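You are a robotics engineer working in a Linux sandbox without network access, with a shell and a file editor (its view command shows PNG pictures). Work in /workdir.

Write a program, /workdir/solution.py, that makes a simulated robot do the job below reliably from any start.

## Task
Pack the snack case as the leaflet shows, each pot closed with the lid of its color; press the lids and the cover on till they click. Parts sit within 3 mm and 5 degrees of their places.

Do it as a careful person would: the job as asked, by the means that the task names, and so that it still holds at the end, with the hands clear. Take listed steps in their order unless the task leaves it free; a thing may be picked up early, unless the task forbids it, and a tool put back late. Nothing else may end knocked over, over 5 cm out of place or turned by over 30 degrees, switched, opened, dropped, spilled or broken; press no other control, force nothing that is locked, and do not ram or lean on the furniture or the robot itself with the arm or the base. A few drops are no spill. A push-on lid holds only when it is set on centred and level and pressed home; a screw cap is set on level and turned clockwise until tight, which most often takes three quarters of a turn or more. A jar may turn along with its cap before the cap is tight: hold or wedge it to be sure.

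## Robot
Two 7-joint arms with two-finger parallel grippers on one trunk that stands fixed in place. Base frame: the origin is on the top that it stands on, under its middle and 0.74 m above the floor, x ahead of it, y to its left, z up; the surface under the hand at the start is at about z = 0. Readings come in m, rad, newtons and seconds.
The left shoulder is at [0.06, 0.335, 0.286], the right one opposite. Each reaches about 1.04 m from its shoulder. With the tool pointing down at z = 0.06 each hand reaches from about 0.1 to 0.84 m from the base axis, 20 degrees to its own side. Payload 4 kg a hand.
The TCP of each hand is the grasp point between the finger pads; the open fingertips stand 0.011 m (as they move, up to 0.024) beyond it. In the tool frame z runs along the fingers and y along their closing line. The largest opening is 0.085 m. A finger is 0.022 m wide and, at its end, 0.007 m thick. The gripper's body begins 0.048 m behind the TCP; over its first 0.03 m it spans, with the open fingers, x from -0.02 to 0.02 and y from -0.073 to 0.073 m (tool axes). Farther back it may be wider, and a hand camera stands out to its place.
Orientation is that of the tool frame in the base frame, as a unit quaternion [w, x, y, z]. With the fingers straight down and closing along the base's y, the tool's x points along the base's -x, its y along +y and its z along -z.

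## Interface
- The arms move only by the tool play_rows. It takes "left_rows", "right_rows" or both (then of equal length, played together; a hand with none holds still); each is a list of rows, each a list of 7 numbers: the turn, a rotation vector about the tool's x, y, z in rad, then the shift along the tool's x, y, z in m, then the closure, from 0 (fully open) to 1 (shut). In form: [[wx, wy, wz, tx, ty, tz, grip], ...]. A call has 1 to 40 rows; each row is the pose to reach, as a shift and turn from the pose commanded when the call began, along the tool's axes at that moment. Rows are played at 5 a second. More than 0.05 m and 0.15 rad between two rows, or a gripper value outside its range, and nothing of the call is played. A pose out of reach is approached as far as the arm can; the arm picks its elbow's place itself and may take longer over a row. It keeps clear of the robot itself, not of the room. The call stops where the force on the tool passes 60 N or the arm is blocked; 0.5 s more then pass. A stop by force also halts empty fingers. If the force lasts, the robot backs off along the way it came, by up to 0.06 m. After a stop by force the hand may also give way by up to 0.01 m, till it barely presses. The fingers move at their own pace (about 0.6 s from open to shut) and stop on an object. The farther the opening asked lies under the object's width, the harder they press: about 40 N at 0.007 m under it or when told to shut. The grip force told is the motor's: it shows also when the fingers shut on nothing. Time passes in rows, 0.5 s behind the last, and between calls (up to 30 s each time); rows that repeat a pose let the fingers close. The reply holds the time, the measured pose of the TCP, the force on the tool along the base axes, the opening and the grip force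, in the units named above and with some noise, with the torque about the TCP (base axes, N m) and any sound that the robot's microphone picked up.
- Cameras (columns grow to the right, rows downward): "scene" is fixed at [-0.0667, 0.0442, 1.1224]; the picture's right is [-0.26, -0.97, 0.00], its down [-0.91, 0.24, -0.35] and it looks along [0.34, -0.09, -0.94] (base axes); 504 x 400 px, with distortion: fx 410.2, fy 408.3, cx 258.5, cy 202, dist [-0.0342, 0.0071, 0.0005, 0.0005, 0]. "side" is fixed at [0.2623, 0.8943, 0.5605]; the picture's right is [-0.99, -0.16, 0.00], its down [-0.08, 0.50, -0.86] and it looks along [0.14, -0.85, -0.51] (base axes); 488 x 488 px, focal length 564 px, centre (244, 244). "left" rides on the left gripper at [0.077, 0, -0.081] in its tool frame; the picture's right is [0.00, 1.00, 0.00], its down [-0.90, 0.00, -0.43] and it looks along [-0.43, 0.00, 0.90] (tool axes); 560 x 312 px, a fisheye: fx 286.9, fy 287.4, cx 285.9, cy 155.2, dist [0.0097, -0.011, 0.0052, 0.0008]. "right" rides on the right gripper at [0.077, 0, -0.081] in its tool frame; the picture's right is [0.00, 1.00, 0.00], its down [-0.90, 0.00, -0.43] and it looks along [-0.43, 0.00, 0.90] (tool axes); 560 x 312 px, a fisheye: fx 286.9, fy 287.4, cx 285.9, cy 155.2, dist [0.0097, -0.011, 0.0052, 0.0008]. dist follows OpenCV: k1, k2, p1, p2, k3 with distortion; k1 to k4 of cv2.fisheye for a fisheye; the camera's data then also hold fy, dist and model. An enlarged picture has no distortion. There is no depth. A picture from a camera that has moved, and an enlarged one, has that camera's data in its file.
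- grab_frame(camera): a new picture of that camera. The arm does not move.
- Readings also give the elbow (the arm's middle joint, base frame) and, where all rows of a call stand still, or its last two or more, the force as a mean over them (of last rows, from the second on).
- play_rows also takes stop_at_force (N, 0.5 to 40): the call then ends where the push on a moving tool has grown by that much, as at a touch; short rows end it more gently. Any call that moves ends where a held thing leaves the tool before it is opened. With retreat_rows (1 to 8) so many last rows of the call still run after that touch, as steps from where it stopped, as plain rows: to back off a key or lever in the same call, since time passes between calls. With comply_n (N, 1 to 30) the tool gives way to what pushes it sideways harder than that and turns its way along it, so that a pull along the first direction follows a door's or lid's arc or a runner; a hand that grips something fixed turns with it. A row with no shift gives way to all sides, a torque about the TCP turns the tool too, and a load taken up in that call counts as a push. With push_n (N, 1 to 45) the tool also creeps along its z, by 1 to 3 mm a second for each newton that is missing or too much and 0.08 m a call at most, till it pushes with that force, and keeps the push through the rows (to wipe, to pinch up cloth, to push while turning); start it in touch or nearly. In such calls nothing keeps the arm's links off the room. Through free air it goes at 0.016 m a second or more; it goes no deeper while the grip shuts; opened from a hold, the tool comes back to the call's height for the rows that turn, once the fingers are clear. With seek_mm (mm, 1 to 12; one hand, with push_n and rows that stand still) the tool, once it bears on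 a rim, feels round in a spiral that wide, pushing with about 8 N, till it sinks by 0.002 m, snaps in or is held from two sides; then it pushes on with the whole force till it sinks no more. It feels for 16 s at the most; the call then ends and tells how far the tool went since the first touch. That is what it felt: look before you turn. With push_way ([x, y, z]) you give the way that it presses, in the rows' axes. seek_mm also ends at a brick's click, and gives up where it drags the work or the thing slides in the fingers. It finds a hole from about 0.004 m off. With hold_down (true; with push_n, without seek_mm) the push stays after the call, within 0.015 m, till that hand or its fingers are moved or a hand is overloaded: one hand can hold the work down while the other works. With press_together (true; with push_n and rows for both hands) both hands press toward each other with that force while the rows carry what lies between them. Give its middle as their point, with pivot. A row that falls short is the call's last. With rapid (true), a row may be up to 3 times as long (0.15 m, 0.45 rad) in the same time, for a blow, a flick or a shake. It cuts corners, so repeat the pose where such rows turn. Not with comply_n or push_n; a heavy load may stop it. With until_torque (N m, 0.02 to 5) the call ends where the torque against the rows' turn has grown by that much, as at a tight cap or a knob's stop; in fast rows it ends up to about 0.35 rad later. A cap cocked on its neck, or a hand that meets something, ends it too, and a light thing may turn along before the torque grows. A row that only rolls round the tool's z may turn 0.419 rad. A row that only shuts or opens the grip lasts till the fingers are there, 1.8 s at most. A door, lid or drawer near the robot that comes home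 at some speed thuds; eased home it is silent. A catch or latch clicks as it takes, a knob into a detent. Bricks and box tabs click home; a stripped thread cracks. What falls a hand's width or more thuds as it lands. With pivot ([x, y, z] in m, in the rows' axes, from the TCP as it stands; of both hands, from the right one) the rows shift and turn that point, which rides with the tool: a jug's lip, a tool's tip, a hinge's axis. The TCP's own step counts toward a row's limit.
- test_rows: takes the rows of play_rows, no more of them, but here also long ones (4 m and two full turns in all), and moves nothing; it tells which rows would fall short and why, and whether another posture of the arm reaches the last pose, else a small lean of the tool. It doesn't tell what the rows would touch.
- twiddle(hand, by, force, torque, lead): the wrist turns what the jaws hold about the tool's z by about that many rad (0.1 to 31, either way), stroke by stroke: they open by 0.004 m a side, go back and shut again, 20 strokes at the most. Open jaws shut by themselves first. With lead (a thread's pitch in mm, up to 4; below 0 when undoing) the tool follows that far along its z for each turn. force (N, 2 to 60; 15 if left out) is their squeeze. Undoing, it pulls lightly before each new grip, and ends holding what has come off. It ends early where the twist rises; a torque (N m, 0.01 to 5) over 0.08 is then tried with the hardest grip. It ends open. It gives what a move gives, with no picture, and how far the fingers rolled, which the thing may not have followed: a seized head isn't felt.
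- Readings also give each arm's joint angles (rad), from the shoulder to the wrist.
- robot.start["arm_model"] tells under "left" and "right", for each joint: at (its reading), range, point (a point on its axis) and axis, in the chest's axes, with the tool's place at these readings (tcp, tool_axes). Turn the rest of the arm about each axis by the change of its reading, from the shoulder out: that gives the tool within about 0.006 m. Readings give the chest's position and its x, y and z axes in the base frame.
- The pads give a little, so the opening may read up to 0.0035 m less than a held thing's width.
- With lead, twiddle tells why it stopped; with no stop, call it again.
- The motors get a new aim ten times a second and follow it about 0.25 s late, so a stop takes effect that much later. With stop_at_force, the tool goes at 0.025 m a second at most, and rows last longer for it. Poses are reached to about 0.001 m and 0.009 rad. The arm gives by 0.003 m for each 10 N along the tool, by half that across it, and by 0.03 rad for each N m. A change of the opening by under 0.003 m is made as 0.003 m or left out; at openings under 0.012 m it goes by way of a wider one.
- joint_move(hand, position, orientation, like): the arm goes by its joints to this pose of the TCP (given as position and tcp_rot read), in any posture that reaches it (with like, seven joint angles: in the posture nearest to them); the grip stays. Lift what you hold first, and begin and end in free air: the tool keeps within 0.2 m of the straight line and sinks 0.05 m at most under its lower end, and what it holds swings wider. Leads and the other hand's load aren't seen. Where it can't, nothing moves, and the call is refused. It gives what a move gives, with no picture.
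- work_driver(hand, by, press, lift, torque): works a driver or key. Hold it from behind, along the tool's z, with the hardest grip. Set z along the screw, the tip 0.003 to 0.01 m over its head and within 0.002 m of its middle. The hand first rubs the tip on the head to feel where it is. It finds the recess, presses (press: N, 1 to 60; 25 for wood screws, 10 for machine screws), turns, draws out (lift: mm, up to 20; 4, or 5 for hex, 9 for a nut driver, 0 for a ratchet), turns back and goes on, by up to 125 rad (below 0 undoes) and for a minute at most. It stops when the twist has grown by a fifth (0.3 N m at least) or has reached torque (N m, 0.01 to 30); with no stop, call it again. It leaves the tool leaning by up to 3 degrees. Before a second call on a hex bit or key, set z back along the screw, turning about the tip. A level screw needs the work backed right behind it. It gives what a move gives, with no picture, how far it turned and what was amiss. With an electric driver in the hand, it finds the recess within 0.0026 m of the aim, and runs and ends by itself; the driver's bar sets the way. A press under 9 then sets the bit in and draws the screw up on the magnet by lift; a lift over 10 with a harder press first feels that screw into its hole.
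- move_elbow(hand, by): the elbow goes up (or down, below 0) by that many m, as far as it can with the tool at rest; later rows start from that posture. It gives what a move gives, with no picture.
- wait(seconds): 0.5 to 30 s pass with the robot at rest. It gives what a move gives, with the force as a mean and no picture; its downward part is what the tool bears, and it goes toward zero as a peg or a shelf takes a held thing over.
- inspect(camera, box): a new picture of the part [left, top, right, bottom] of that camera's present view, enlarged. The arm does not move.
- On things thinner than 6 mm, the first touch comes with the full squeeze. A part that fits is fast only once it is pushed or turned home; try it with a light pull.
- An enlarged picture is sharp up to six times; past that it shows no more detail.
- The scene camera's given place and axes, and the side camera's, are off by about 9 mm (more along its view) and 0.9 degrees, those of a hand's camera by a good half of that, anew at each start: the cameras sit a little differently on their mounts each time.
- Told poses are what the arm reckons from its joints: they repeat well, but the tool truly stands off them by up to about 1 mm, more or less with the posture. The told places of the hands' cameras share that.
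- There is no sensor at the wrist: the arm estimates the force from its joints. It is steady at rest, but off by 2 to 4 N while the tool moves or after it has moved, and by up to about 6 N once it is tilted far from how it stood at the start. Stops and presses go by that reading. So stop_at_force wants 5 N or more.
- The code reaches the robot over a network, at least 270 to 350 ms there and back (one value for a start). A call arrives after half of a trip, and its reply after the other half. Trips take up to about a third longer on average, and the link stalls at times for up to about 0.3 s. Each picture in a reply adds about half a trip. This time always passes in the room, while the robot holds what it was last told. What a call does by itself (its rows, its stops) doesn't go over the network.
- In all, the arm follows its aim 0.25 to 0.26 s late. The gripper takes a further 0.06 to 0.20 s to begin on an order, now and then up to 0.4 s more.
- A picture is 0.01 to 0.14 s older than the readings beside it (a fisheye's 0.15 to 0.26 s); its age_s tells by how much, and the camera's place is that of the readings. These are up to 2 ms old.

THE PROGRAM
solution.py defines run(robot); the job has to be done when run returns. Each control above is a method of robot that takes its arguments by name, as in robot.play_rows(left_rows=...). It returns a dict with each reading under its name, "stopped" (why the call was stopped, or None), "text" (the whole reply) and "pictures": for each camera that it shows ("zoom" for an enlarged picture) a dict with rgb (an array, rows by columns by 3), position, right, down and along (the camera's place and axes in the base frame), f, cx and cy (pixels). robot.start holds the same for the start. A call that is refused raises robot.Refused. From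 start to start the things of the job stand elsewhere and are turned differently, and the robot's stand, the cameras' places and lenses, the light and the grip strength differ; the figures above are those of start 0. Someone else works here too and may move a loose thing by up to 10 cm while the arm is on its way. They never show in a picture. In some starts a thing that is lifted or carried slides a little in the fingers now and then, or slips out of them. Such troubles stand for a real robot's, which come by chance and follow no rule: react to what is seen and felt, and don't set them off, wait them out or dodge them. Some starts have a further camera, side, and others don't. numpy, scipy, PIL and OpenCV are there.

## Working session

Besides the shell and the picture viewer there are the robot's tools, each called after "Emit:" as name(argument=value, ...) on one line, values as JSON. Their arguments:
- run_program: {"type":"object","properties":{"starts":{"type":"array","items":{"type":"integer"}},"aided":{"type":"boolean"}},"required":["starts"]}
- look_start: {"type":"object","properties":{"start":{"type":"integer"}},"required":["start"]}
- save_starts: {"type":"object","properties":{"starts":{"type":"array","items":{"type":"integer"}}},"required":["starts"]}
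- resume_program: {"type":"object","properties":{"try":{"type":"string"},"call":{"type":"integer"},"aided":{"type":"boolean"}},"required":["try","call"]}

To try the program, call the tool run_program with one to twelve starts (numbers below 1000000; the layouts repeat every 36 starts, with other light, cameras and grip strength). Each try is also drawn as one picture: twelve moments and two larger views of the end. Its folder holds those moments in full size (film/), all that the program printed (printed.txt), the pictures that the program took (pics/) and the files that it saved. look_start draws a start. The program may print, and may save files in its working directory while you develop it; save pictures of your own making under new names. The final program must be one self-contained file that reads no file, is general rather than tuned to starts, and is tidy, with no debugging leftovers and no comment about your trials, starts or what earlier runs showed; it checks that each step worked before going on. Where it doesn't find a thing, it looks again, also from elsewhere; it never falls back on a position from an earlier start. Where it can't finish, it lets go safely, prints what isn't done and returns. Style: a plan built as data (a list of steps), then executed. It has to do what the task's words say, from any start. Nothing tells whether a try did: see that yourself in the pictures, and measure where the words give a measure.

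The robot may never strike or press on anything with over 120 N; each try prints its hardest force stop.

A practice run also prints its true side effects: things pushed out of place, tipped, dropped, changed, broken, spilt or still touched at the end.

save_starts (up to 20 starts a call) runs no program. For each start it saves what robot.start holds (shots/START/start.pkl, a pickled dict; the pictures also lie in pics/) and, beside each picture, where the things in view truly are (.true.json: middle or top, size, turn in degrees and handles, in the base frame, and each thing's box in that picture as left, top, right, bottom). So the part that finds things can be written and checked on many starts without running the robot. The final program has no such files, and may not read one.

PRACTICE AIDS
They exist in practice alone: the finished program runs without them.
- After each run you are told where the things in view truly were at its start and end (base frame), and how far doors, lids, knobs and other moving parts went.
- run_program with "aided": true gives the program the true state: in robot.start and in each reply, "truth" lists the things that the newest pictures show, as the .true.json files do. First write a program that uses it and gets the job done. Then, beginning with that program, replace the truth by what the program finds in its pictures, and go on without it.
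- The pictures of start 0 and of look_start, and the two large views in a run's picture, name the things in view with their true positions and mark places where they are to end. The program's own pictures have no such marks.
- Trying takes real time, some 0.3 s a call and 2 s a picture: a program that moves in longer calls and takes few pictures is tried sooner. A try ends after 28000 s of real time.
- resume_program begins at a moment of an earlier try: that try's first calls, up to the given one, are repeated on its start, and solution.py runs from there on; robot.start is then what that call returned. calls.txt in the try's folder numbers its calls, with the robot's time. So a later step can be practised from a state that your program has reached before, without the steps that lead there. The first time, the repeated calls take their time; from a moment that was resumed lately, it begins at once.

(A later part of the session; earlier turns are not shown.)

Emit:
run_program(starts=[122,123,124,125,126,127,128,129,130,131,132,133])

```text
start 122: the program ran to its end; ended at 820 s after 474 calls; force stops 0; side effects: none; picture: runs/046_start122/film.png
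truly, at the start (base frame, m): snack case middle [0.325, -0.028, 0.028], turned -90.0 degrees; long divider middle [0.248, -0.337, 0.03], turned -86.0 degrees; short divider middle [0.208, -0.34, 0.03], turned -86.0 degrees; short divider middle [0.168, -0.343, 0.03], turned -86.0 degrees; red dip pot middle [0.295, 0.255, 0.023], turned -90.0 degrees; yellow dip pot middle [0.236, 0.165, 0.023], turned -153.0 degrees; blue dip pot middle [0.212, 0.258, 0.023], turned 73.0 degrees; raisin box middle [0.407, 0.17, 0.016], turned -89.0 degrees; mini cracker pack middle [0.366, 0.271, 0.02], turned 5.0 degrees; oat bite pack middle [0.184, 0.346, 0.015], turned 106.0 degrees; red dip pot lid middle [0.461, 0.366, 0.006], turned -14.0 degrees; yellow dip pot lid middle [0.121, 0.061, 0.006], turned -100.0 degrees; blue dip pot lid middle [0.357, 0.46, 0.006], turned -74.0 degrees; snack case cover middle [0.357, -0.33, 0.02], turned -86.0 degrees; leaflet middle [0.587, -0.055, 0.133], turned -92.0 degrees; white tray middle [0.295, 0.255, 0.006], turned -90.0 degrees
truly, at the end (base frame, m): snack case middle [0.325, -0.028, 0.028], turned -90.0 degrees; long divider middle [0.326, -0.028, 0.027], turned -90.0 degrees; short divider middle [0.325, 0.012, 0.027], turned 0.0 degrees; short divider middle [0.326, -0.068, 0.027], turned 0.0 degrees; red dip pot middle [0.365, 0.053, 0.024], turned -45.0 degrees; yellow dip pot middle [0.285, -0.028, 0.024], turned 103.0 degrees; blue dip pot middle [0.365, -0.108, 0.024], turned -1.0 degrees; raisin box middle [0.285, 0.053, 0.017], turned -90.0 degrees; mini cracker pack middle [0.368, -0.027, 0.021], turned -89.0 degrees; oat bite pack middle [0.284, -0.108, 0.016], turned -90.0 degrees; red dip pot lid middle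 [0.365, 0.053, 0.041], turned -60.0 degrees; yellow dip pot lid middle [0.285, -0.028, 0.041], turned -144.0 degrees; blue dip pot lid middle [0.365, -0.108, 0.041], turned -134.0 degrees; snack case cover middle [0.325, -0.028, 0.063], turned -90.0 degrees; white tray middle [0.293, -0.334, 0.012], turned -86.0 degrees

start 123: the program ran to its end; ended at 2156 s after 817 calls; force stops 0; side effects: case crackers broken; picture: runs/046_start123/film.png
truly, at the start (base frame, m): snack case middle [0.327, -0.117, 0.028], turned -88.0 degrees; long divider middle [0.299, -0.409, 0.03], turned -91.0 degrees; short divider middle [0.259, -0.408, 0.03], turned -91.0 degrees; short divider middle [0.219, -0.407, 0.03], turned -91.0 degrees; red dip pot middle [0.345, 0.205, 0.023], turned -90.0 degrees; yellow dip pot middle [0.254, 0.253, 0.023], turned -96.0 degrees; blue dip pot middle [0.602, 0.239, 0.018], turned 47.0 degrees; raisin box middle [0.433, 0.12, 0.016], turned -85.0 degrees; mini cracker pack middle [0.279, 0.188, 0.02], turned -93.0 degrees; oat bite pack middle [0.466, -0.036, 0.01], turned 122.0 degrees; red dip pot lid middle [0.031, 0.204, 0.006], turned 125.0 degrees; yellow dip pot lid middle [0.372, 0.276, 0.011], turned -97.0 degrees; blue dip pot lid middle [0.129, -0.004, 0.006], turned -82.0 degrees; snack case cover middle [0.408, -0.411, 0.02], turned -91.0 degrees; white tray middle [0.344, -0.41, 0.012], turned -91.0 degrees; leaflet middle [0.638, -0.1, 0.133], turned -90.0 degrees
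truly, at the end (base frame, m): snack case middle [0.328, -0.117, 0.028], turned -88.0 degrees; long divider middle [0.328, -0.118, 0.027], turned 92.0 degrees; short divider middle [0.326, -0.078, 0.027], turned -178.0 degrees; short divider middle [0.329, -0.158, 0.027], turned -178.0 degrees; red dip pot middle [0.365, -0.036, 0.024], turned -58.0 degrees; yellow dip pot middle [0.287, -0.12, 0.024], turned 102.0 degrees; blue dip pot middle [0.37, -0.198, 0.024], turned 18.0 degrees; raisin box middle [0.433, 0.12, 0.016], turned -85.0 degrees; mini cracker pack middle [0.336, -0.062, 0.063], turned -118.0 degrees; oat bite pack middle [0.288, -0.2, 0.016], turned -88.0 degrees; red dip pot lid middle [0.365, -0.036, 0.041], turned -52.0 degrees; yellow dip pot lid middle [0.287, -0.12, 0.041], turned 85.0 degrees; blue dip pot lid middle [0.37, -0.198, 0.041], turned -80.0 degrees; snack case cover middle [0.408, -0.411, 0.02], turned -91.0 degrees; white tray middle [0.344, -0.41, 0.012], turned -91.0 degrees
oat bite pack: it has slipped out
cracker pack: it has slipped out
cracker pack: it has slipped out
cracker pack: the left arm has no clear way
cracker pack: the cracker pack is nowhere to be seen
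cracker pack: the left arm has no clear way
cracker pack: the left arm has no clear way
cracker pack: the left arm has no clear way
cracker pack: the left arm has no clear way
cracker pack: the left arm has no clear way
cracker pack: the left arm has no clear way
cracker pack: the left arm has no clear way
cracker pack: the left arm has no clear way
Stopped: the cracker pack would not go into its place.
Not done: the cracker pack is not in its place.
Not done: the raisin box is not in its place.
Not done: the cover is not in its place.

start 124: the program ran to its end; ended at 804 s after 432 calls; force stops 0; side effects: none; picture: runs/046_start124/film.png
truly, at the start (base frame, m): snack case middle [0.377, -0.082, 0.028], turned -94.0 degrees; long divider middle [0.301, -0.38, 0.03], turned -89.0 degrees; short divider middle [0.261, -0.38, 0.03], turned -89.0 degrees; short divider middle [0.221, -0.381, 0.03], turned -89.0 degrees; red dip pot middle [0.345, 0.205, 0.023], turned -90.0 degrees; yellow dip pot middle [0.129, 0.124, 0.018], turned 112.0 degrees; blue dip pot middle [0.312, 0.432, 0.018], turned 145.0 degrees; raisin box middle [0.579, 0.197, 0.011], turned 134.0 degrees; mini cracker pack middle [0.433, 0.205, 0.02], turned -91.0 degrees; oat bite pack middle [0.276, 0.286, 0.015], turned 139.0 degrees; red dip pot lid middle [0.085, 0.208, 0.006], turned -69.0 degrees; yellow dip pot lid middle [0.218, -0.051, 0.006], turned -124.0 degrees; blue dip pot lid middle [0.373, 0.125, 0.011], turned 138.0 degrees; snack case cover middle [0.41, -0.378, 0.02], turned -89.0 degrees; white tray middle [0.345, 0.205, 0.006], turned -90.0 degrees; leaflet middle [0.63, -0.113, 0.133], turned -93.0 degrees
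truly, at the end (base frame, m): snack case middle [0.378, -0.082, 0.028], turned -94.0 degrees; long divider middle [0.378, -0.082, 0.027], turned -94.0 degrees; short divider middle [0.381, -0.042, 0.027], turned -4.0 degrees; short divider middle [0.375, -0.123, 0.027], turned -4.0 degrees; red dip pot middle [0.424, -0.004, 0.024], turned -64.0 degrees; yellow dip pot middle [0.337, -0.079, 0.024], turned 5.0 degrees; blue dip pot middle [0.412, -0.166, 0.024], turned -55.0 degrees; raisin box middle [0.343, 0.002, 0.017], turned -95.0 degrees; mini cracker pack middle [0.417, -0.084, 0.021], turned -94.0 degrees; oat bite pack middle [0.331, -0.161, 0.016], turned -94.0 degrees; red dip pot lid middle [0.424, -0.004, 0.041], turned 3.0 degrees; yellow dip pot lid middle [0.337, -0.079, 0.041], turned -83.0 degrees; blue dip pot lid middle [0.412, -0.166, 0.041], turned 88.0 degrees; snack case cover middle [0.378, -0.082, 0.063], turned -94.0 degrees; white tray middle [0.346, -0.379, 0.012], turned -89.0 degrees
yellow pot: the yellow pot is not where it was

start 125: the program ran to its end; ended at 985 s after 514 calls; force stops 0; side effects: none; picture: runs/046_start125/film.png
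truly, at the start (base frame, m): snack case middle [0.317, -0.042, 0.028], turned -101.0 degrees; long divider middle [0.261, -0.347, 0.03], turned -90.0 degrees; short divider middle [0.221, -0.347, 0.03], turned -90.0 degrees; short divider middle [0.181, -0.346, 0.03], turned -90.0 degrees; red dip pot middle [0.295, 0.255, 0.023], turned -90.0 degrees; yellow dip pot middle [0.21, 0.236, 0.023], turned -108.0 degrees; blue dip pot middle [0.106, 0.243, 0.018], turned -37.0 degrees; raisin box middle [0.211, 0.358, 0.016], turned -67.0 degrees; mini cracker pack middle [0.513, 0.396, 0.015], turned -87.0 degrees; oat bite pack middle [0.407, 0.315, 0.015], turned 70.0 degrees; red dip pot lid middle [0.232, 0.444, 0.006], turned 111.0 degrees; yellow dip pot lid middle [0.094, 0.015, 0.006], turned 131.0 degrees; blue dip pot lid middle [0.073, 0.15, 0.006], turned -18.0 degrees; snack case cover middle [0.37, -0.347, 0.02], turned -90.0 degrees; leaflet middle [0.58, -0.022, 0.133], turned -89.0 degrees; white tray middle [0.295, 0.255, 0.006], turned -90.0 degrees
truly, at the end (base frame, m): snack case middle [0.317, -0.042, 0.028], turned -100.0 degrees; long divider middle [0.317, -0.042, 0.027], turned -100.0 degrees; short divider middle [0.324, -0.003, 0.027], turned -11.0 degrees; short divider middle [0.309, -0.081, 0.027], turned -11.0 degrees; red dip pot middle [0.371, 0.03, 0.024], turned -55.0 degrees; yellow dip pot middle [0.276, -0.034, 0.024], turned 46.0 degrees; blue dip pot middle [0.341, -0.127, 0.024], turned 117.0 degrees; raisin box middle [0.292, 0.045, 0.017], turned -101.0 degrees; mini cracker pack middle [0.355, -0.049, 0.021], turned -101.0 degrees; oat bite pack middle [0.261, -0.113, 0.016], turned -100.0 degrees; red dip pot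 lid middle [0.371, 0.03, 0.041], turned 10.0 degrees; yellow dip pot lid middle [0.276, -0.034, 0.041], turned -65.0 degrees; blue dip pot lid middle [0.341, -0.127, 0.041], turned -133.0 degrees; snack case cover middle [0.317, -0.042, 0.063], turned -100.0 degrees; white tray middle [0.306, -0.347, 0.012], turned -90.0 degrees
yellow lid: the yellow lid is not where it was
yellow lid: the left arm was held up on its way
yellow lid: the left arm was held up on its way
raisin box: it has shifted

start 126: the program ran to its end; ended at 877 s after 466 calls; force stops 0; side effects: none; picture: runs/046_start126/film.png
truly, at the start (base frame, m): snack case middle [0.382, -0.182, 0.028], turned -88.0 degrees; long divider middle [0.3, -0.476, 0.03], turned -90.0 degrees; short divider middle [0.26, -0.476, 0.03], turned -90.0 degrees; short divider middle [0.22, -0.476, 0.03], turned -90.0 degrees; red dip pot middle [0.345, 0.105, 0.023], turned -90.0 degrees; yellow dip pot middle [0.216, -0.171, 0.018], turned 88.0 degrees; blue dip pot middle [0.094, 0.045, 0.018], turned 76.0 degrees; raisin box middle [0.25, 0.128, 0.016], turned 90.0 degrees; mini cracker pack middle [0.357, 0.017, 0.02], turned -162.0 degrees; oat bite pack middle [0.521, 0.056, 0.01], turned 29.0 degrees; red dip pot lid middle [0.235, 0.015, 0.011], turned -56.0 degrees; yellow dip pot lid middle [0.098, 0.169, 0.006], turned -114.0 degrees; blue dip pot lid middle [0.424, 0.118, 0.011], turned -25.0 degrees; snack case cover middle [0.409, -0.476, 0.02], turned -90.0 degrees; leaflet middle [0.639, -0.202, 0.133], turned -93.0 degrees; white tray middle [0.345, 0.105, 0.006], turned -90.0 degrees
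truly, at the end (base frame, m): snack case middle [0.382, -0.182, 0.028], turned -88.0 degrees; long divider middle [0.383, -0.182, 0.027], turned -88.0 degrees; short divider middle [0.381, -0.141, 0.027], turned -178.0 degrees; short divider middle [0.384, -0.222, 0.027], turned 2.0 degrees; red dip pot middle [0.42, -0.099, 0.024], turned -58.0 degrees; yellow dip pot middle [0.343, -0.183, 0.024], turned 59.0 degrees; blue dip pot middle [0.425, -0.261, 0.024], turned 168.0 degrees; raisin box middle [0.339, -0.103, 0.017], turned -88.0 degrees; mini cracker pack middle [0.422, -0.181, 0.021], turned -89.0 degrees; oat bite pack middle [0.344, -0.264, 0.016], turned -88.0 degrees; red dip pot lid middle [0.42, -0.099, 0.041], turned -25.0 degrees; yellow dip pot lid middle [0.343, -0.183, 0.041], turned 38.0 degrees; blue dip pot lid middle [0.425, -0.261, 0.041], turned 56.0 degrees; snack case cover middle [0.382, -0.182, 0.063], turned -88.0 degrees; white tray middle [0.345, -0.476, 0.012], turned -90.0 degrees
yellow lid: something is in its way

start 127: the program ran to its end; ended at 998 s after 610 calls; force stops 0; side effects: none; picture: runs/046_start127/film.png
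truly, at the start (base frame, m): snack case middle [0.296, -0.154, 0.028], turned -91.0 degrees; long divider middle [0.245, -0.45, 0.03], turned -87.0 degrees; short divider middle [0.205, -0.452, 0.03], turned -87.0 degrees; short divider middle [0.165, -0.454, 0.03], turned -87.0 degrees; red dip pot middle [0.295, 0.155, 0.023], turned -90.0 degrees; yellow dip pot middle [0.128, -0.05, 0.018], turned -130.0 degrees; blue dip pot middle [0.54, 0.137, 0.018], turned 110.0 degrees; raisin box middle [0.118, -0.227, 0.011], turned 52.0 degrees; mini cracker pack middle [0.343, 0.244, 0.02], turned -117.0 degrees; oat bite pack middle [0.018, 0.178, 0.01], turned 138.0 degrees; red dip pot lid middle [0.19, 0.066, 0.011], turned 90.0 degrees; yellow dip pot lid middle [0.379, 0.07, 0.011], turned 1.0 degrees; blue dip pot lid middle [0.434, -0.009, 0.006], turned 36.0 degrees; snack case cover middle [0.354, -0.444, 0.02], turned -87.0 degrees; white tray middle [0.295, 0.155, 0.006], turned -90.0 degrees; leaflet middle [0.589, -0.156, 0.133], turned -92.0 degrees
truly, at the end (base frame, m): snack case middle [0.293, -0.153, 0.028], turned -91.0 degrees; long divider middle [0.294, -0.154, 0.027], turned -91.0 degrees; short divider middle [0.293, -0.194, 0.027], turned -1.0 degrees; short divider middle [0.294, -0.113, 0.027], turned -1.0 degrees; red dip pot middle [0.334, -0.074, 0.024], turned -121.0 degrees; yellow dip pot middle [0.253, -0.154, 0.024], turned -85.0 degrees; blue dip pot middle [0.332, -0.235, 0.024], turned -161.0 degrees; raisin box middle [0.254, -0.072, 0.017], turned -91.0 degrees; mini cracker pack middle [0.333, -0.153, 0.021], turned -91.0 degrees; oat bite pack middle [0.25, -0.234, 0.016], turned -91.0 degrees; red dip pot lid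 middle [0.334, -0.074, 0.041], turned 104.0 degrees; yellow dip pot lid middle [0.253, -0.154, 0.041], turned 15.0 degrees; blue dip pot lid middle [0.332, -0.235, 0.041], turned -85.0 degrees; snack case cover middle [0.293, -0.153, 0.063], turned -91.0 degrees; white tray middle [0.29, -0.447, 0.012], turned -87.0 degrees
first short divider: it does not settle in its seat
first short divider: it does not settle in its seat
first short divider: it does not settle in its seat

start 128: the program ran to its end; ended at 790 s after 440 calls; force stops 0; side effects: none; picture: runs/046_start128/film.png
truly, at the start (base frame, m): snack case middle [0.368, -0.04, 0.028], turned -88.0 degrees; long divider middle [0.297, -0.331, 0.03], turned -90.0 degrees; short divider middle [0.257, -0.331, 0.03], turned -90.0 degrees; short divider middle [0.217, -0.33, 0.03], turned -90.0 degrees; red dip pot middle [0.345, 0.255, 0.023], turned -90.0 degrees; yellow dip pot middle [0.221, 0.029, 0.018], turned -95.0 degrees; blue dip pot middle [0.153, 0.067, 0.018], turned -126.0 degrees; raisin box middle [0.417, 0.457, 0.011], turned -49.0 degrees; mini cracker pack middle [0.517, 0.303, 0.015], turned 92.0 degrees; oat bite pack middle [0.371, 0.164, 0.015], turned -47.0 degrees; red dip pot lid middle [0.177, 0.262, 0.006], turned 97.0 degrees; yellow dip pot lid middle [0.268, 0.305, 0.011], turned -98.0 degrees; blue dip pot lid middle [0.34, 0.362, 0.011], turned -171.0 degrees; snack case cover middle [0.406, -0.331, 0.02], turned -90.0 degrees; leaflet middle [0.616, -0.001, 0.133], turned -90.0 degrees; white tray middle [0.345, 0.255, 0.006], turned -90.0 degrees
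truly, at the end (base frame, m): snack case middle [0.369, -0.04, 0.028], turned -88.0 degrees; long divider middle [0.369, -0.04, 0.027], turned -88.0 degrees; short divider middle [0.367, -0.001, 0.027], turned -178.0 degrees; short divider middle [0.371, -0.081, 0.027], turned -178.0 degrees; red dip pot middle [0.406, 0.041, 0.024], turned -42.0 degrees; yellow dip pot middle [0.329, -0.043, 0.024], turned -122.0 degrees; blue dip pot middle [0.414, -0.119, 0.024], turned -169.0 degrees; raisin box middle [0.325, 0.037, 0.017], turned -87.0 degrees; mini cracker pack middle [0.409, -0.038, 0.021], turned -87.0 degrees; oat bite pack middle [0.33, -0.122, 0.016], turned -88.0 degrees; red dip pot lid middle [0.406, 0.041, 0.041], turned 144.0 degrees; yellow dip pot lid middle [0.329, -0.043, 0.041], turned -141.0 degrees; blue dip pot lid middle [0.414, -0.119, 0.041], turned -18.0 degrees; snack case cover middle [0.369, -0.04, 0.063], turned -87.0 degrees; white tray middle [0.343, -0.331, 0.012], turned -90.0 degrees

start 129: the program ran to its end; ended at 946 s after 509 calls; force stops 0; side effects: none; picture: runs/046_start129/film.png
truly, at the start (base frame, m): snack case middle [0.355, -0.09, 0.028], turned -90.0 degrees; long divider middle [0.296, -0.392, 0.03], turned -90.0 degrees; short divider middle [0.256, -0.391, 0.03], turned -90.0 degrees; short divider middle [0.216, -0.391, 0.03], turned -90.0 degrees; red dip pot middle [0.331, 0.208, 0.023], turned -78.0 degrees; yellow dip pot middle [0.421, 0.14, 0.023], turned 45.0 degrees; blue dip pot middle [0.17, -0.13, 0.018], turned 123.0 degrees; raisin box middle [0.129, 0.095, 0.011], turned -28.0 degrees; mini cracker pack middle [0.521, 0.267, 0.015], turned -67.0 degrees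; oat bite pack middle [0.342, 0.135, 0.015], turned 121.0 degrees; red dip pot lid middle [0.278, 0.106, 0.011], turned 164.0 degrees; yellow dip pot lid middle [0.324, 0.282, 0.011], turned 75.0 degrees; blue dip pot lid middle [0.329, 0.415, 0.006], turned 139.0 degrees; snack case cover middle [0.405, -0.392, 0.02], turned -90.0 degrees; white tray middle [0.331, 0.208, 0.006], turned -78.0 degrees; white tray middle [0.341, -0.392, 0.012], turned -90.0 degrees
truly, at the end (base frame, m): snack case middle [0.355, -0.09, 0.028], turned -90.0 degrees; long divider middle [0.355, -0.09, 0.027], turned -90.0 degrees; short divider middle [0.355, -0.131, 0.027], turned 0.0 degrees; short divider middle [0.355, -0.051, 0.027], turned 0.0 degrees; red dip pot middle [0.396, -0.009, 0.024], turned 27.0 degrees; yellow dip pot middle [0.313, -0.09, 0.024], turned 120.0 degrees; blue dip pot middle [0.395, -0.17, 0.024], turned -103.0 degrees; raisin box middle [0.314, -0.009, 0.017], turned -91.0 degrees; mini cracker pack middle [0.396, -0.091, 0.021], turned -90.0 degrees; oat bite pack middle [0.313, -0.17, 0.016], turned -91.0 degrees; red dip pot lid middle [0.396, -0.009, 0.041], turned 119.0 degrees; yellow dip pot lid middle [0.313, -0.09, 0.041], turned 135.0 degrees; blue dip pot lid middle [0.395, -0.17, 0.041], turned -145.0 degrees; snack case cover middle [0.355, -0.09, 0.063], turned -90.0 degrees; white tray middle [0.341, -0.392, 0.012], turned -91.0 degrees
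oat bite pack: the oat bite pack is not where it was
oat bite pack: the left arm was held up on its way
oat bite pack: the left arm was held up on its way

start 130: the program ran to its end; ended at 744 s after 414 calls; force stops 0; side effects: none; picture: runs/046_start130/film.png
truly, at the start (base frame, m): snack case middle [0.337, -0.044, 0.028], turned -91.0 degrees; long divider middle [0.297, -0.333, 0.03], turned -90.0 degrees; short divider middle [0.257, -0.333, 0.03], turned -90.0 degrees; short divider middle [0.217, -0.333, 0.03], turned -90.0 degrees; red dip pot middle [0.345, 0.255, 0.023], turned -90.0 degrees; yellow dip pot middle [0.443, 0.171, 0.023], turned 115.0 degrees; blue dip pot middle [0.329, 0.327, 0.023], turned -126.0 degrees; raisin box middle [0.492, -0.121, 0.011], turned 178.0 degrees; mini cracker pack middle [0.372, 0.484, 0.015], turned 168.0 degrees; oat bite pack middle [0.45, 0.254, 0.015], turned 19.0 degrees; red dip pot lid middle [0.587, 0.302, 0.006], turned 104.0 degrees; yellow dip pot lid middle [0.112, 0.073, 0.006], turned -111.0 degrees; blue dip pot lid middle [0.266, 0.228, 0.011], turned -109.0 degrees; snack case cover middle [0.406, -0.332, 0.02], turned -90.0 degrees; leaflet middle [0.646, -0.05, 0.133], turned -89.0 degrees; white tray middle [0.345, 0.255, 0.006], turned -90.0 degrees
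truly, at the end (base frame, m): snack case middle [0.338, -0.045, 0.028], turned -92.0 degrees; long divider middle [0.338, -0.045, 0.027], turned -91.0 degrees; short divider middle [0.337, -0.085, 0.027], turned 178.0 degrees; short divider middle [0.339, -0.006, 0.027], turned -2.0 degrees; red dip pot middle [0.38, 0.034, 0.024], turned -62.0 degrees; yellow dip pot middle [0.296, -0.044, 0.024], turned -36.0 degrees; blue dip pot middle [0.376, -0.126, 0.024], turned 126.0 degrees; raisin box middle [0.299, 0.037, 0.017], turned -92.0 degrees; mini cracker pack middle [0.38, -0.046, 0.021], turned -92.0 degrees; oat bite pack middle [0.294, -0.124, 0.016], turned -92.0 degrees; red dip pot lid middle [0.38, 0.034, 0.041], turned 31.0 degrees; yellow dip pot lid middle [0.296, -0.044, 0.041], turned 22.0 degrees; blue dip pot lid middle [0.376, -0.126, 0.041], turned 25.0 degrees; snack case cover middle [0.338, -0.045, 0.063], turned -91.0 degrees; white tray middle [0.342, -0.333, 0.012], turned -90.0 degrees

start 131: the program ran to its end; ended at 814 s after 432 calls; force stops 0; side effects: none; picture: runs/046_start131/film.png
truly, at the start (base frame, m): snack case middle [0.357, -0.044, 0.028], turned -89.0 degrees; long divider middle [0.301, -0.329, 0.03], turned -91.0 degrees; short divider middle [0.261, -0.328, 0.03], turned -91.0 degrees; short divider middle [0.221, -0.327, 0.03], turned -91.0 degrees; red dip pot middle [0.345, 0.255, 0.023], turned -90.0 degrees; yellow dip pot middle [0.375, 0.165, 0.023], turned -138.0 degrees; blue dip pot middle [0.345, 0.34, 0.023], turned -90.0 degrees; raisin box middle [0.153, 0.053, 0.011], turned 13.0 degrees; mini cracker pack middle [0.492, 0.054, 0.015], turned 68.0 degrees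; oat bite pack middle [0.244, 0.181, 0.015], turned -155.0 degrees; red dip pot lid middle [0.568, 0.399, 0.006], turned 28.0 degrees; yellow dip pot lid middle [0.148, 0.178, 0.006], turned -25.0 degrees; blue dip pot lid middle [0.39, 0.462, 0.006], turned 88.0 degrees; snack case cover middle [0.41, -0.33, 0.02], turned -91.0 degrees; leaflet middle [0.641, -0.071, 0.133], turned -90.0 degrees; white tray middle [0.345, 0.255, 0.006], turned -90.0 degrees
truly, at the end (base frame, m): snack case middle [0.358, -0.044, 0.028], turned -89.0 degrees; long divider middle [0.358, -0.045, 0.027], turned -89.0 degrees; short divider middle [0.358, -0.004, 0.027], turned 0.0 degrees; short divider middle [0.358, -0.084, 0.027], turned 0.0 degrees; red dip pot middle [0.397, 0.037, 0.024], turned -60.0 degrees; yellow dip pot middle [0.316, -0.045, 0.024], turned -2.0 degrees; blue dip pot middle [0.398, -0.125, 0.024], turned -15.0 degrees; raisin box middle [0.317, 0.036, 0.017], turned -90.0 degrees; mini cracker pack middle [0.4, -0.044, 0.021], turned -89.0 degrees; oat bite pack middle [0.319, -0.125, 0.016], turned -90.0 degrees; red dip pot lid middle [0.397, 0.037, 0.041], turned -2.0 degrees; yellow dip pot lid middle [0.316, -0.045, 0.041], turned 81.0 degrees; blue dip pot lid middle [0.398, -0.125, 0.041], turned -46.0 degrees; snack case cover middle [0.358, -0.044, 0.063], turned -89.0 degrees; white tray middle [0.346, -0.329, 0.012], turned -91.0 degrees

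start 132: the program ran to its end; ended at 802 s after 433 calls; force stops 0; side effects: none; picture: runs/046_start132/film.png
truly, at the start (base frame, m): snack case middle [0.321, -0.048, 0.028], turned -89.0 degrees; long divider middle [0.251, -0.353, 0.03], turned -85.0 degrees; short divider middle [0.211, -0.356, 0.03], turned -85.0 degrees; short divider middle [0.171, -0.36, 0.03], turned -85.0 degrees; red dip pot middle [0.295, 0.255, 0.023], turned -90.0 degrees; yellow dip pot middle [0.141, -0.052, 0.018], turned 126.0 degrees; blue dip pot middle [0.454, 0.051, 0.018], turned -95.0 degrees; raisin box middle [0.365, 0.264, 0.016], turned -57.0 degrees; mini cracker pack middle [0.339, 0.442, 0.015], turned -86.0 degrees; oat bite pack middle [0.224, 0.345, 0.015], turned -91.0 degrees; red dip pot lid middle [0.577, 0.244, 0.006], turned 41.0 degrees; yellow dip pot lid middle [0.167, 0.037, 0.006], turned -66.0 degrees; blue dip pot lid middle [0.0, 0.152, 0.006], turned 87.0 degrees; snack case cover middle [0.359, -0.342, 0.02], turned -85.0 degrees; leaflet middle [0.595, -0.047, 0.133], turned -89.0 degrees; white tray middle [0.295, 0.255, 0.006], turned -90.0 degrees
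truly, at the end (base frame, m): snack case middle [0.321, -0.048, 0.028], turned -90.0 degrees; long divider middle [0.321, -0.048, 0.027], turned -90.0 degrees; short divider middle [0.321, -0.008, 0.027], turned -180.0 degrees; short divider middle [0.321, -0.087, 0.027], turned 0.0 degrees; red dip pot middle [0.359, 0.033, 0.024], turned -45.0 degrees; yellow dip pot middle [0.279, -0.049, 0.024], turned 81.0 degrees; blue dip pot middle [0.362, -0.128, 0.024], turned 55.0 degrees; raisin box middle [0.28, 0.032, 0.017], turned -90.0 degrees; mini cracker pack middle [0.362, -0.047, 0.021], turned -89.0 degrees; oat bite pack middle [0.28, -0.129, 0.016], turned -89.0 degrees; red dip pot lid middle [0.359, 0.033, 0.041], turned -139.0 degrees; yellow dip pot lid middle [0.279, -0.049, 0.041], turned -36.0 degrees; blue dip pot lid middle [0.362, -0.128, 0.041], turned 42.0 degrees; snack case cover middle [0.321, -0.048, 0.063], turned -89.0 degrees; white tray middle [0.295, -0.348, 0.012], turned -85.0 degrees

start 133: the program ran to its end; ended at 1019 s after 536 calls; force stops 0; side effects: none; picture: runs/046_start133/film.png
truly, at the start (base frame, m): snack case middle [0.366, -0.104, 0.028], turned -85.0 degrees; long divider middle [0.298, -0.403, 0.03], turned -86.0 degrees; short divider middle [0.258, -0.406, 0.03], turned -86.0 degrees; short divider middle [0.218, -0.408, 0.03], turned -86.0 degrees; red dip pot middle [0.345, 0.205, 0.023], turned -90.0 degrees; yellow dip pot middle [0.127, 0.148, 0.018], turned 123.0 degrees; blue dip pot middle [0.44, 0.195, 0.023], turned 34.0 degrees; raisin box middle [0.2, -0.15, 0.011], turned 120.0 degrees; mini cracker pack middle [0.058, 0.22, 0.015], turned -94.0 degrees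; oat bite pack middle [0.319, 0.293, 0.015], turned -155.0 degrees; red dip pot lid middle [0.32, 0.426, 0.006], turned -160.0 degrees; yellow dip pot lid middle [0.194, -0.01, 0.006], turned 154.0 degrees; blue dip pot lid middle [0.597, 0.251, 0.006], turned -23.0 degrees; snack case cover middle [0.407, -0.396, 0.02], turned -86.0 degrees; white tray middle [0.345, 0.205, 0.006], turned -90.0 degrees; leaflet middle [0.641, -0.086, 0.133], turned -91.0 degrees
truly, at the end (base frame, m): snack case middle [0.367, -0.104, 0.028], turned -85.0 degrees; long divider middle [0.367, -0.104, 0.027], turned -85.0 degrees; short divider middle [0.37, -0.144, 0.027], turned -175.0 degrees; short divider middle [0.363, -0.064, 0.027], turned 5.0 degrees; red dip pot middle [0.401, -0.021, 0.024], turned -10.0 degrees; yellow dip pot middle [0.327, -0.108, 0.024], turned -158.0 degrees; blue dip pot middle [0.413, -0.18, 0.024], turned -6.0 degrees; raisin box middle [0.32, -0.027, 0.017], turned -85.0 degrees; mini cracker pack middle [0.405, -0.101, 0.021], turned -85.0 degrees; oat bite pack middle [0.332, -0.188, 0.016], turned -85.0 degrees; red dip pot lid middle [0.401, -0.021, 0.041], turned -81.0 degrees; yellow dip pot lid middle [0.327, -0.108, 0.041], turned 114.0 degrees; blue dip pot lid middle [0.413, -0.18, 0.041], turned -78.0 degrees; snack case cover middle [0.367, -0.104, 0.063], turned -85.0 degrees; white tray middle [0.343, -0.4, 0.012], turned -86.0 degrees
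cracker pack: the cracker pack is not where it was
cracker pack: it has slipped out
```

```bash
cd /workdir; cmp solution.py dev/final_046.py && echo same; ls runs | tail -14; ls runs/046_start123 runs/046_start123/film; ls runs/046_start123/pics | wc -l
```

```text
same
045_start109
045_start111
046_start122
046_start123
046_start124
046_start125
046_start126
046_start127
046_start128
046_start129
046_start130
046_start131
046_start132
046_start133
runs/046_start123:
calls.txt
film
film.png
pics
printed.txt
solution.py

runs/046_start123/film:
00_0s.png
01_65s.png
02_129s.png
03_200s.png
04_313s.png
05_486s.png
06_665s.png
07_899s.png
08_1122s.png
09_1399s.png
10_1751s.png
11_2156s.png
422
```

View /workdir/runs/046_start123/film.png

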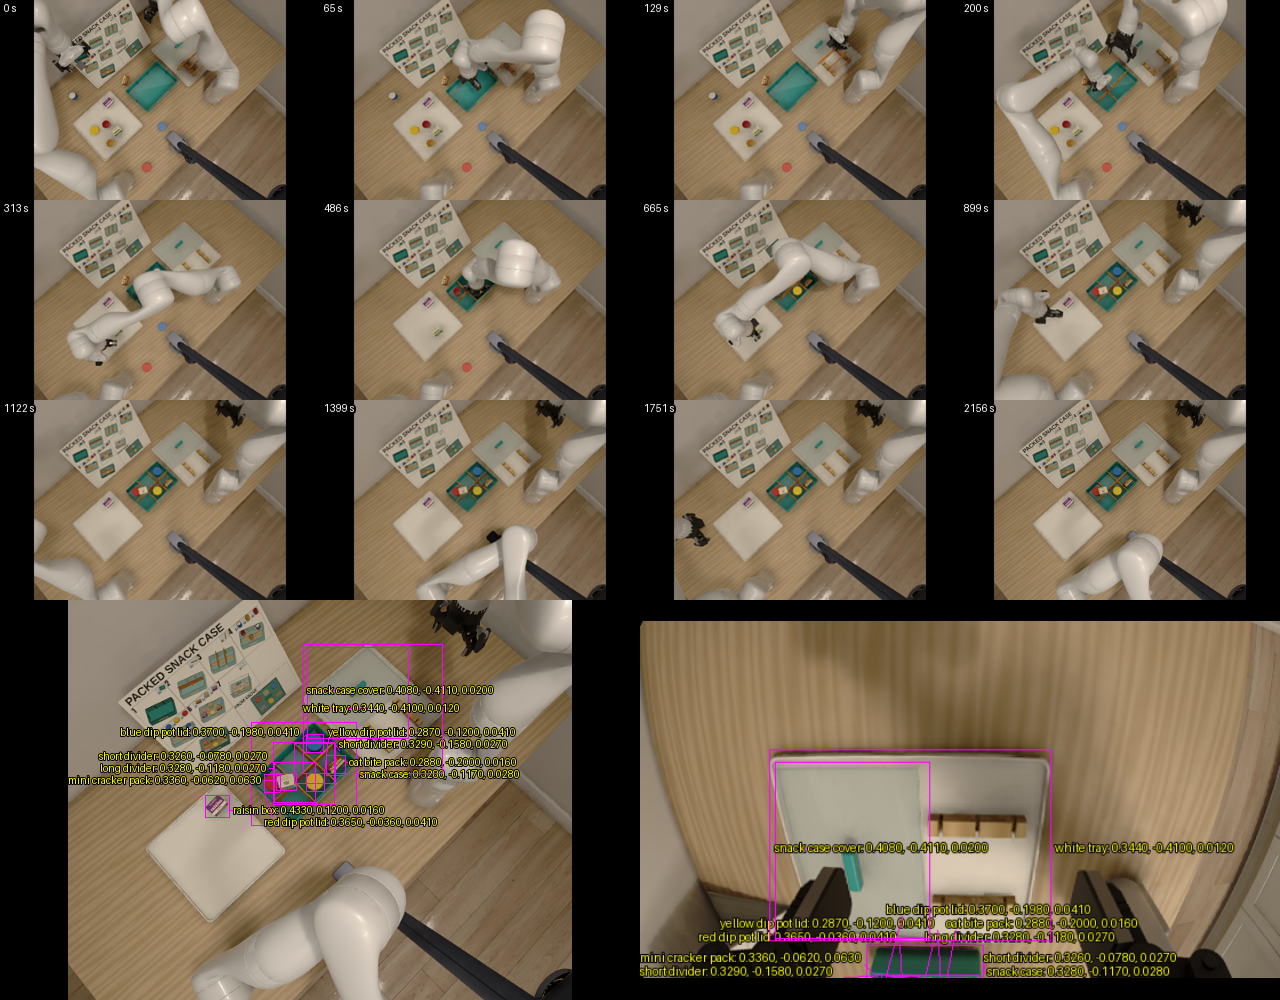

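```bash
cd /workdir; awk '$2>600 && $2<900' runs/046_start123/calls.txt | awk '{printf "%s:%s:%s ", $1,int($2),substr($4,1,4)} END {print ""}'; ls runs/046_start123/pics | grep png | awk -F_ '$1>340 && $1<520' | tr '\n' ' '; cat dev/pics.py; cat dev/fin.py
```

```text
316:604:play 317:604:test 318:611:play 319:611:grab 320:615:play 321:615:grab 322:617:play 323:619:play 324:619:test 325:625:play 326:625:grab 327:626:test 328:631:play 329:631:insp 330:635:play 331:636:play 332:638:play 333:638:grab 334:640:play 335:641:play 336:642:play 337:644:play 338:645:play 339:646:grab 340:647:test 341:651:play 342:651:test 343:658:play 344:658:test 345:664:play 346:665:grab 347:669:play 348:669:grab 349:671:play 350:672:play 351:673:play 352:674:test 353:674:test 354:680:play 355:681:test 356:687:play 357:687:grab 358:688:test 359:693:play 360:693:grab 361:694:test 362:698:play 363:699:grab 364:706:test 365:706:test 366:711:play 367:711:test 368:720:play 369:720:grab 370:724:play 371:724:grab 372:726:play 373:728:play 374:728:test 375:733:play 376:736:play 377:737:test 378:741:play 379:744:play 380:744:grab 381:745:grab 382:746:play 383:751:play 384:752:play 385:753:play 386:758:play 387:762:play 388:762:test 389:764:play 390:768:play 391:768:test 392:770:play 393:773:play 394:774:grab 395:774:grab 396:775:play 397:780:play 398:781:play 399:783:play 400:787:play 401:791:play 402:791:test 403:794:play 404:797:play 405:797:test 406:804:play 407:807:play 408:808:grab 409:808:grab 410:809:play 411:814:play 412:816:play 413:818:play 414:821:play 415:825:play 416:828:play 417:829:test 418:835:play 419:835:test 420:842:play 421:845:play 422:847:play 423:848:test 424:853:play 425:854:grab 426:854:test 427:862:play 428:862:grab 429:863:test 430:867:play 431:868:grab 432:898:test 
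341_left.png 350_right.png 353_right.png 356_right.png 363_left.png 365_left.png 370_left.png 374_zoom.png 378_left.png 384_left.png 392_right.png 394_right.png 403_left.png 406_left.png 409_left.png 416_right.png 418_right.png 428_right.png 429_left.png 442_right.png 443_left.png 457_right.png 458_left.png 475_left.png 478_left.png 481_left.png 485_left.png 491_left.png 494_left.png 497_left.png 500_left.png 503_left.png 509_left.png 512_left.png 515_left.png 519_left.png """pics.py RUN CALL... [RUN CALL...]: montage of the pictures of these calls (or the next ones that have a picture)"""
from rp import *
def pic_files(run):
    R=Replay(run,0); k=0; out={}
    for i,(n,_,r) in enumerate(R.L):
        if i and isinstance(r,dict) and r.get('pictures'): out[i]=R.files[k]; k+=1
    return out
if __name__=='__main__':
    ims=[]
    for c in sys.argv[1:]:
        if '_' in c: P=pic_files(c); continue
        c=min(k for k in P if k>=int(c))
        im=cv2.resize(cv2.imread(P[c]),(420,234),interpolation=cv2.INTER_AREA); cv2.putText(im,str(c),(4,14),0,0.5,(0,0,255),1); ims.append(im)
    mont(ims,3,'view/m.png')
"""fin.py RUNS: true end errors in the case frame, averaged over all pictures after the last change."""
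from rp import *
def final(d):
    L=pickle.load(open(d+'/rec.pkl','rb')); last={}
    for n,k,r in L:
        if isinstance(r,dict):
            T=r.get('truth') or []; c=[o for o in T if o['name']=='snack case']
            if c:
                C=M.true_pose(c[0],M.CASE)
                for o in T:
                    th=M.TRUE_NAMES.get(o['name'])
                    if th and th.kind in('pot','lid','pack','cover'): last[th]=(M.inverse(C)@M.true_pose(o,th),o['tilt'])
    return last
if __name__=='__main__':
    E=[]
    for d in sorted(sum((glob.glob('/workdir/runs/'+a) for a in sys.argv[1:]),[])):
        last=final(d); out=''
        for st in M.PLAN[3:]:
            if st.thing not in last: out+=' ?'; continue
            w,tilt=last[st.thing]; seat=np.array(st.seat)+([s.seat for s in M.PLAN if s.thing is st.support] or [np.zeros(3)])[0]
            e=1000*(w[:3,3]-seat); y=0 if M.is_round(st.thing) else abs(np.degrees(M.wrap(M.yaw_of(w),np.pi)))
            if st.thing.kind=='lid': out+=' L' if abs(e[2])<1.1 and np.hypot(*e[:2])<5 else ' --'
            elif np.linalg.norm(e)<6 and tilt<4: out+=f" {np.hypot(*e[:2]):.1f}"+(f"/{y:.0f}" if y>2 else '')+('^' if e[2]>1.1 else ''); E.append(e[:2])
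            else: out+=' --'
        print(os.path.basename(d),out)
    print('mean',np.mean(E,0),'sd',np.std(E,0).round(2).tolist())
```

```bash
cd /workdir; cat src/e_scene.py
```

```text
# ---------------------------------------------------------------------------------
# Knowing where things are
# ---------------------------------------------------------------------------------

LOOKOUTS = [(0.36, 0.58), (0.43, 0.35), (0.38, 0.10)]     # of the left hand; the right one's are mirrored
SEARCH_SPOTS = [(x, side * y) for x, y in ((0.4, 0.0), (0.2, 0.15), (0.4, 0.3), (0.15, 0.45), (0.6, 0.4), (0.35, 0.6))
                for side in (1, -1)]
SEEN, FOUND, SURE = 0.18, 0.24, 0.31    # least scores of a thing: where it is expected, elsewhere, lying anyhow
SOLID = prism(radius=2.0, top=0.08)     # stands for all low things that are not found yet


class Scene:
    """The two arms, and where their cameras have seen the things."""

    def __init__(self, robot):
        self.arms = [Arm(robot, hand) for hand in SHOULDERS]
        self.world = {}
        self.missing = {}   # things that are gone, with the places where they were last

    def other(self, arm):
        return self.arms[arm is self.arms[0]]

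    def solids(self, *but):
        return np.vstack([solids_of(thing, where) for thing, where in self.world.items() if thing not in but]
                         or [SOLID])

    def obstacles(self, arm):
        """All that an arm has to keep clear of on its way."""
        return np.vstack([self.solids(), ROBOT_SOLIDS, SIDE_WALL, self.other(arm).solids()])

    def contents(self):
        """The things in and on the case, with their poses in its frame."""
        case = self.world[CASE]
        return {thing: inverse(case) @ where for thing, where in self.world.items()
                if thing.kind in STYLES and outside(CASE, case, where[None, :3, 3])[0] < 0}

    def move_case(self, where):
        self.world.update({thing: where @ place for thing, place in self.contents().items()})
        self.world[CASE] = where

    def park(self, arm):
        """Bring an arm out of the way; the other one goes first if it bars the way."""
        if distance(arm.tool, arm.rest) > 0.02:
            other = self.other(arm)
            if not other.load and not arm.route(arm.rest, self.obstacles(arm)):
                other.travel(other.rest, self.obstacles(other))
            arm.travel(arm.rest, self.obstacles(arm))

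    def doubt(self, thing):
        """Have a thing looked for anew before the work goes on."""
        self.missing[thing] = self.world[thing] if thing is CASE else self.world.pop(thing)

    def lose(self, thing):
        self.doubt(thing)
        raise Setback(f"the {thing.name} is not where it was")

    def go_to_best(self, arm, tools, costs, above=0.0):
        """Bring a hand to, or over, the easiest of some tool poses; returns that pose or None."""
        solids = self.obstacles(arm)
        costs = costs + ease(arm.hand, tools, hand_balls(max(arm.opening, arm.width)), solids)
        for tool in tools[np.argsort(costs)[:min(40, np.isfinite(costs).sum())]]:
            path = arm.route(shifted(tool, UP * above), solids, then=[tool])
            if path:
                arm.follow(path)
                return tool
        return None

    def aim_camera(self, arm, target, span, lean, cost_of):
        """Bring a hand's camera to look at a point from about `span` away; tells whether it got there."""
        sight = unit(arm.camera[:3, 2] - 0.1 * arm.camera[:3, 1])
        ways = np.array(list(itertools.product(np.arange(24) * math.pi / 12, np.arange(-3, 4) * 0.15, (1, 1.2))))
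        tools = np.array([tool_pose(target, yaw, lean + off) @ pose(-arm.camera[:3, 3] - farther * span * sight)
                          for yaw, off, farther in ways])
        costs = np.linalg.norm(tools[:, :3, 3] - SHOULDERS[arm.hand], axis=1) + 2 * np.abs(ways[:, 1]) + ways[:, 2]
        if not arm.load:
            arm.opening = FULL_OPENING
        return self.go_to_best(arm, tools, 2 * costs + [cost_of(tool) for tool in tools]) is not None

    def look_over(self, spot, span=0.3, lean=-0.05, shun=()):
        """A view on a place by the hand on its side, from none of the headings to shun; or None."""
        def cost_of(tool):
            return sum(4 * math.exp(-(wrap(tool_angles(tool)[0] - heading) / 0.8) ** 2) for heading in shun)

        for arm in self.arms[::1 if spot[1] > 0 else -1]:
            self.park(self.other(arm))
            if self.aim_camera(arm, (*spot[:2], 0.02), span, lean, cost_of):
                return arm.look()
        return None

    def survey(self):
        """Look the table over with both hands, calibrate their cameras and find all things."""
        for arm in self.arms:
            arm.unwind()
        self.park(self.arms[1])
        views = []
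        for arm in self.arms:
            views += self.calibrated(arm, self.sweep(arm))
            self.park(arm)
        self.move_case(fit(CASE, views, self.world[CASE], (0.004, 0.004, 0, 0, 0, 0.02)).where)
        self.find_leaflet(views)
        for thing in DIVIDERS:
            self.find(thing, views)
        middle = np.mean([self.world[divider][:2, 3] for divider in DIVIDERS], axis=0)
        self.world[RACK] = upright((*middle, 0), yaw_of(self.world[LONG_DIVIDER]))
        self.spot(TRAYS[1], views, np.linalg.norm(MAP[..., :2] - middle, axis=-1) < 0.14)
        self.spot(TRAYS[0], views)
        for thing in [COVER, *SMALL_THINGS]:
            self.find(thing, views)

    def sweep(self, arm):
        """Views of a hand's side of the table."""
        shots = []
        for x, y in LOOKOUTS:
            arm.travel(tool_pose((x, arm.side * y, 0.27), -arm.side * math.pi / 2), self.obstacles(arm))
            shots.append((arm.picture(), finger_blocks(arm.tool, arm.width)))
        arm.gains = white_balance([picture for picture, _ in shots])
        return [View(picture, arm.mount, arm.gains, blocks) for picture, blocks in shots]

    def calibrated(self, arm, views):
        """The views and more from around the case, with the camera's true seat worked out from them."""
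        if CASE not in self.world:
            if not self.spot(CASE, views, least=0.05):
                self.search(CASE, SEARCH_SPOTS, views)
            self.find_leaflet(views)
        for spread in (0.08, 0.15, 0.3):
            around = self.circle_case(arm)
            self.spot(CASE, around, np.linalg.norm(MAP - self.world[CASE][:3, 3], axis=-1) < spread, least=0.02)
            arm.mount, self.world[CASE] = calibrate(views + around, self.world[CASE])
            if fit(CASE, views + around, self.world[CASE], (0.001, 0.001, 0, 0, 0, 0)).score > 2 * FOUND:
                return views + around
        raise Setback(f"the {arm.hand} camera's views of the case do not agree")

    def circle_case(self, arm):
        """Views of the case from over its middle, a quarter turn apart."""
        middle, views = self.world[CASE][:3, 3], []
        heading = math.atan2(*(middle - SHOULDERS[arm.hand])[1::-1])
        tools = [tool_pose(middle + 0.14 * UP, heading + (quarter + 0.5) * math.pi / 2) for quarter in range(4)]
        for index in np.argsort(posture(arm.hand, tools)[1])[::-1 if arm.twist > math.pi else 1]:
            path = arm.route(tools[index], self.obstacles(arm))
            if path:
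                arm.follow(path)
                views.append(arm.look())
        return views

    def find_leaflet(self, views):
        """The leaflet stands behind the case and faces the robot."""
        blocks = blocks_in(self.world, LEAFLET)
        where = upright(self.world[CASE][:3, 3] + (0.26, 0, 0), -math.pi / 2)
        for spread in (0.06, 0.015):
            where = fit(LEAFLET, views, where, (spread, spread, 0, 0, 0, spread), blocks).where
        self.world[LEAFLET] = where

    def spot(self, thing, views, area=True, least=FOUND):
        """Note the place of an upright thing if the views show it; of a loose part, two of them have to."""
        moved_along = self.contents() if thing is CASE and CASE in self.world else ()
        others = {other: where for other, where in self.world.items() if other not in moved_along}
        found = [one.where for one in candidates(thing, views, others, area) if one.score > least and one.points > 30]
        if not found or (thing.kind in STYLES and
                         sum(view.share_of(thing, found[0], blocks_in(others, thing)) > 0.6 for view in views) < 2):
            return False
        if thing is CASE and CASE in self.world:
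            self.move_case(found[0])
        self.world[thing] = found[0]
        return True

    def find(self, thing, views):
        """Find a thing that has not been touched; where the views leave a doubt, look again."""
        if not self.spot(thing, views):
            likeliest = [sighting.where[:2, 3] for sighting in candidates(thing, views, self.world)[:1]]
            self.search(thing, likeliest + SEARCH_SPOTS, views)

    def has_room(self, thing, where):
        """Whether a thing can lie at a pose without being sunk in the table or in something else."""
        core = np.array([[*middle_of(thing, where), min(thing.size) / 2 - (0.009 if thing.kind == "lid" else 0.004)]])
        if thing is COVER and tilt_of(where) > 0.5:
            return False
        return core[0, 2] > core[0, 3] and clearance(core, [np.eye(4)], self.solids(thing))[0] > 0

    def views_around(self, thing, where):
        """Views on a place from three sides; on a divider not from its ends."""
        views, headings = [], [yaw_of(where), yaw_of(where) + math.pi] if thing.kind == "divider" else []
        for _ in range(3):
            view = self.look_over(where[:3, 3], 0.3 if thing is CASE else 0.22, shun=headings)
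            if view and all(math.dist(view.eye, other.eye) > 0.03 for other in views):
                views.append(view)
                headings.append(math.atan2(*(where[:3, 3] - view.eye)[1::-1]))
        return views

    def make_out(self, thing, views, near, expected):
        """The pose in which the views show a thing near a place, or None; most likely it stands upright."""
        area = np.linalg.norm(MAP[..., :2] - near[:2, 3], axis=-1) < 0.13
        hints = candidates(thing, views, self.world, area)[:2]
        groups = [[]] if hints else []
        if thing in self.missing:
            groups += [[patch.where] for patch in patches(thing, views, self.world, area)]
        if expected:
            groups.append([shifted(near, (x, y, 0)) for x, y in itertools.product((0, -0.025, 0.025), repeat=2)])
        best = Sighting(None, SURE, 0)
        for spots in groups:
            gaps = gaps_between(np.zeros((1, 4)), spots or [near], self.solids()).min(1)
            heights = np.arange(0.005, min(self.solids()[gaps < thing.size[0] / 2, 6].max(initial=0.006), 0.06), 0.02)
            sighting = lying_anyhow(thing, views, self.world, spots, heights, hints)
            if sighting.score > best.score and self.has_room(thing, sighting.where):
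                best = sighting
                if best.score > SURE * (1.15 if is_upright(best.where) else 1.5):
                    break
        return best.where

    def examine(self, thing, where, expected):
        """Look closely at a place, and note how a thing lies there; tells whether it does."""
        for _ in range(2):
            views = self.views_around(thing, where)
            if thing is CASE or len(views) < 2:
                return self.spot(thing, views)
            self.measure_case(views[0], needed=False)
            looked_at, where = where, self.make_out(thing, views, where, expected)
            if where is None:
                return False
            if distance(where, looked_at) < 0.05:
                break
        self.world[thing] = where
        return True

    def search(self, thing, spots, views=()):
        """Look at one spot after the other, and examine ever fainter patches of a thing's colour, till it is found."""
        examined = []
        for spot, least in zip(spots, np.linspace(0.25, 0, len(spots))):
            views = [*views, *filter(None, [self.look_over(np.array(spot))])]
            if thing not in self.missing and self.spot(thing, views):
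                return
            others = {other: where for other, where in self.world.items() if other is not thing}
            for patch in patches(thing, views, others, True):
                if patch.score > least and all(distance(patch.where, other) > 0.05 for other in examined):
                    examined.append(patch.where)
                    if self.examine(thing, patch.where, expected=False):
                        return
        raise NotFound(f"the {thing.name} is nowhere to be seen")

    def find_missing(self):
        for thing, last in list(self.missing.items()):
            if not self.examine(thing, last, expected=True):
                self.search(thing, [last[:2, 3], *sorted(SEARCH_SPOTS, key=lambda spot: math.dist(spot, last[:2, 3]))])
            del self.missing[thing]

    def free_places(self, thing, near):
        """Places on the table or the snack tray with room for a thing, the nearest first."""
        spots = MAP[::6, ::6].reshape(-1, 3)
        spots = spots[(np.abs(spots[:, 0] - 0.4) < 0.13) & (np.abs(spots[:, 1]) < 0.6)]
        room = clearance(np.zeros((1, 4)), [pose(spot) for spot in spots], self.solids())
        for other in self.world.keys() & (CASE, TRAYS[1]):
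            room = np.minimum(room, outside(other, self.world[other], spots))
        costs = np.linalg.norm(spots - near, axis=1) + 30 * np.maximum(thing.size[0] / 2 + 0.045 - room, 0)
        return [spot + UP * floor_at(self.world, spot) for spot in spots[np.argsort(costs)[:40]]]

    def sight(self, thing, view, reach, blocks=(), turning=1.0):
        """Fit a thing near its known pose."""
        where = self.world[thing]
        turn = 0 if is_round(thing) and is_upright(where) else turning * min(0.3, 2 * reach / thing.size[0])
        return refit(thing, view, where, (reach, reach, 0, 0, 0, turn), [*blocks_in(self.world, thing), *blocks])

    def measure(self, thing, view, reach):
        """Renew the pose of a thing that has to be in view."""
        sighting = self.sight(thing, view, reach, turning=0.2 if thing is COVER and reach < 0.01 else 1.0)
        if sighting.score < SEEN:
            self.lose(thing)
        self.world[thing] = sighting.where

    def sight_case(self, view, blocks=(), height_spread=0.0):
        """Where a view shows the case, going also by the dividers in it; or None."""
        riders = [(thing, place) for thing, place in self.contents().items() if thing.kind == "divider"]
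        sighting = refit(CASE, view, self.world[CASE], (0.012, 0.012, height_spread, 0, 0, 0.06),
                         [*blocks_in(self.world), *blocks], riders=riders)
        return sighting.where if sighting.score > FOUND and sighting.points > 50 else None

    def measure_case(self, view, blocks=(), needed=True):
        where = self.sight_case(view, blocks)
        if where is not None:
            self.move_case(where)
        elif needed:
            self.lose(CASE)
```

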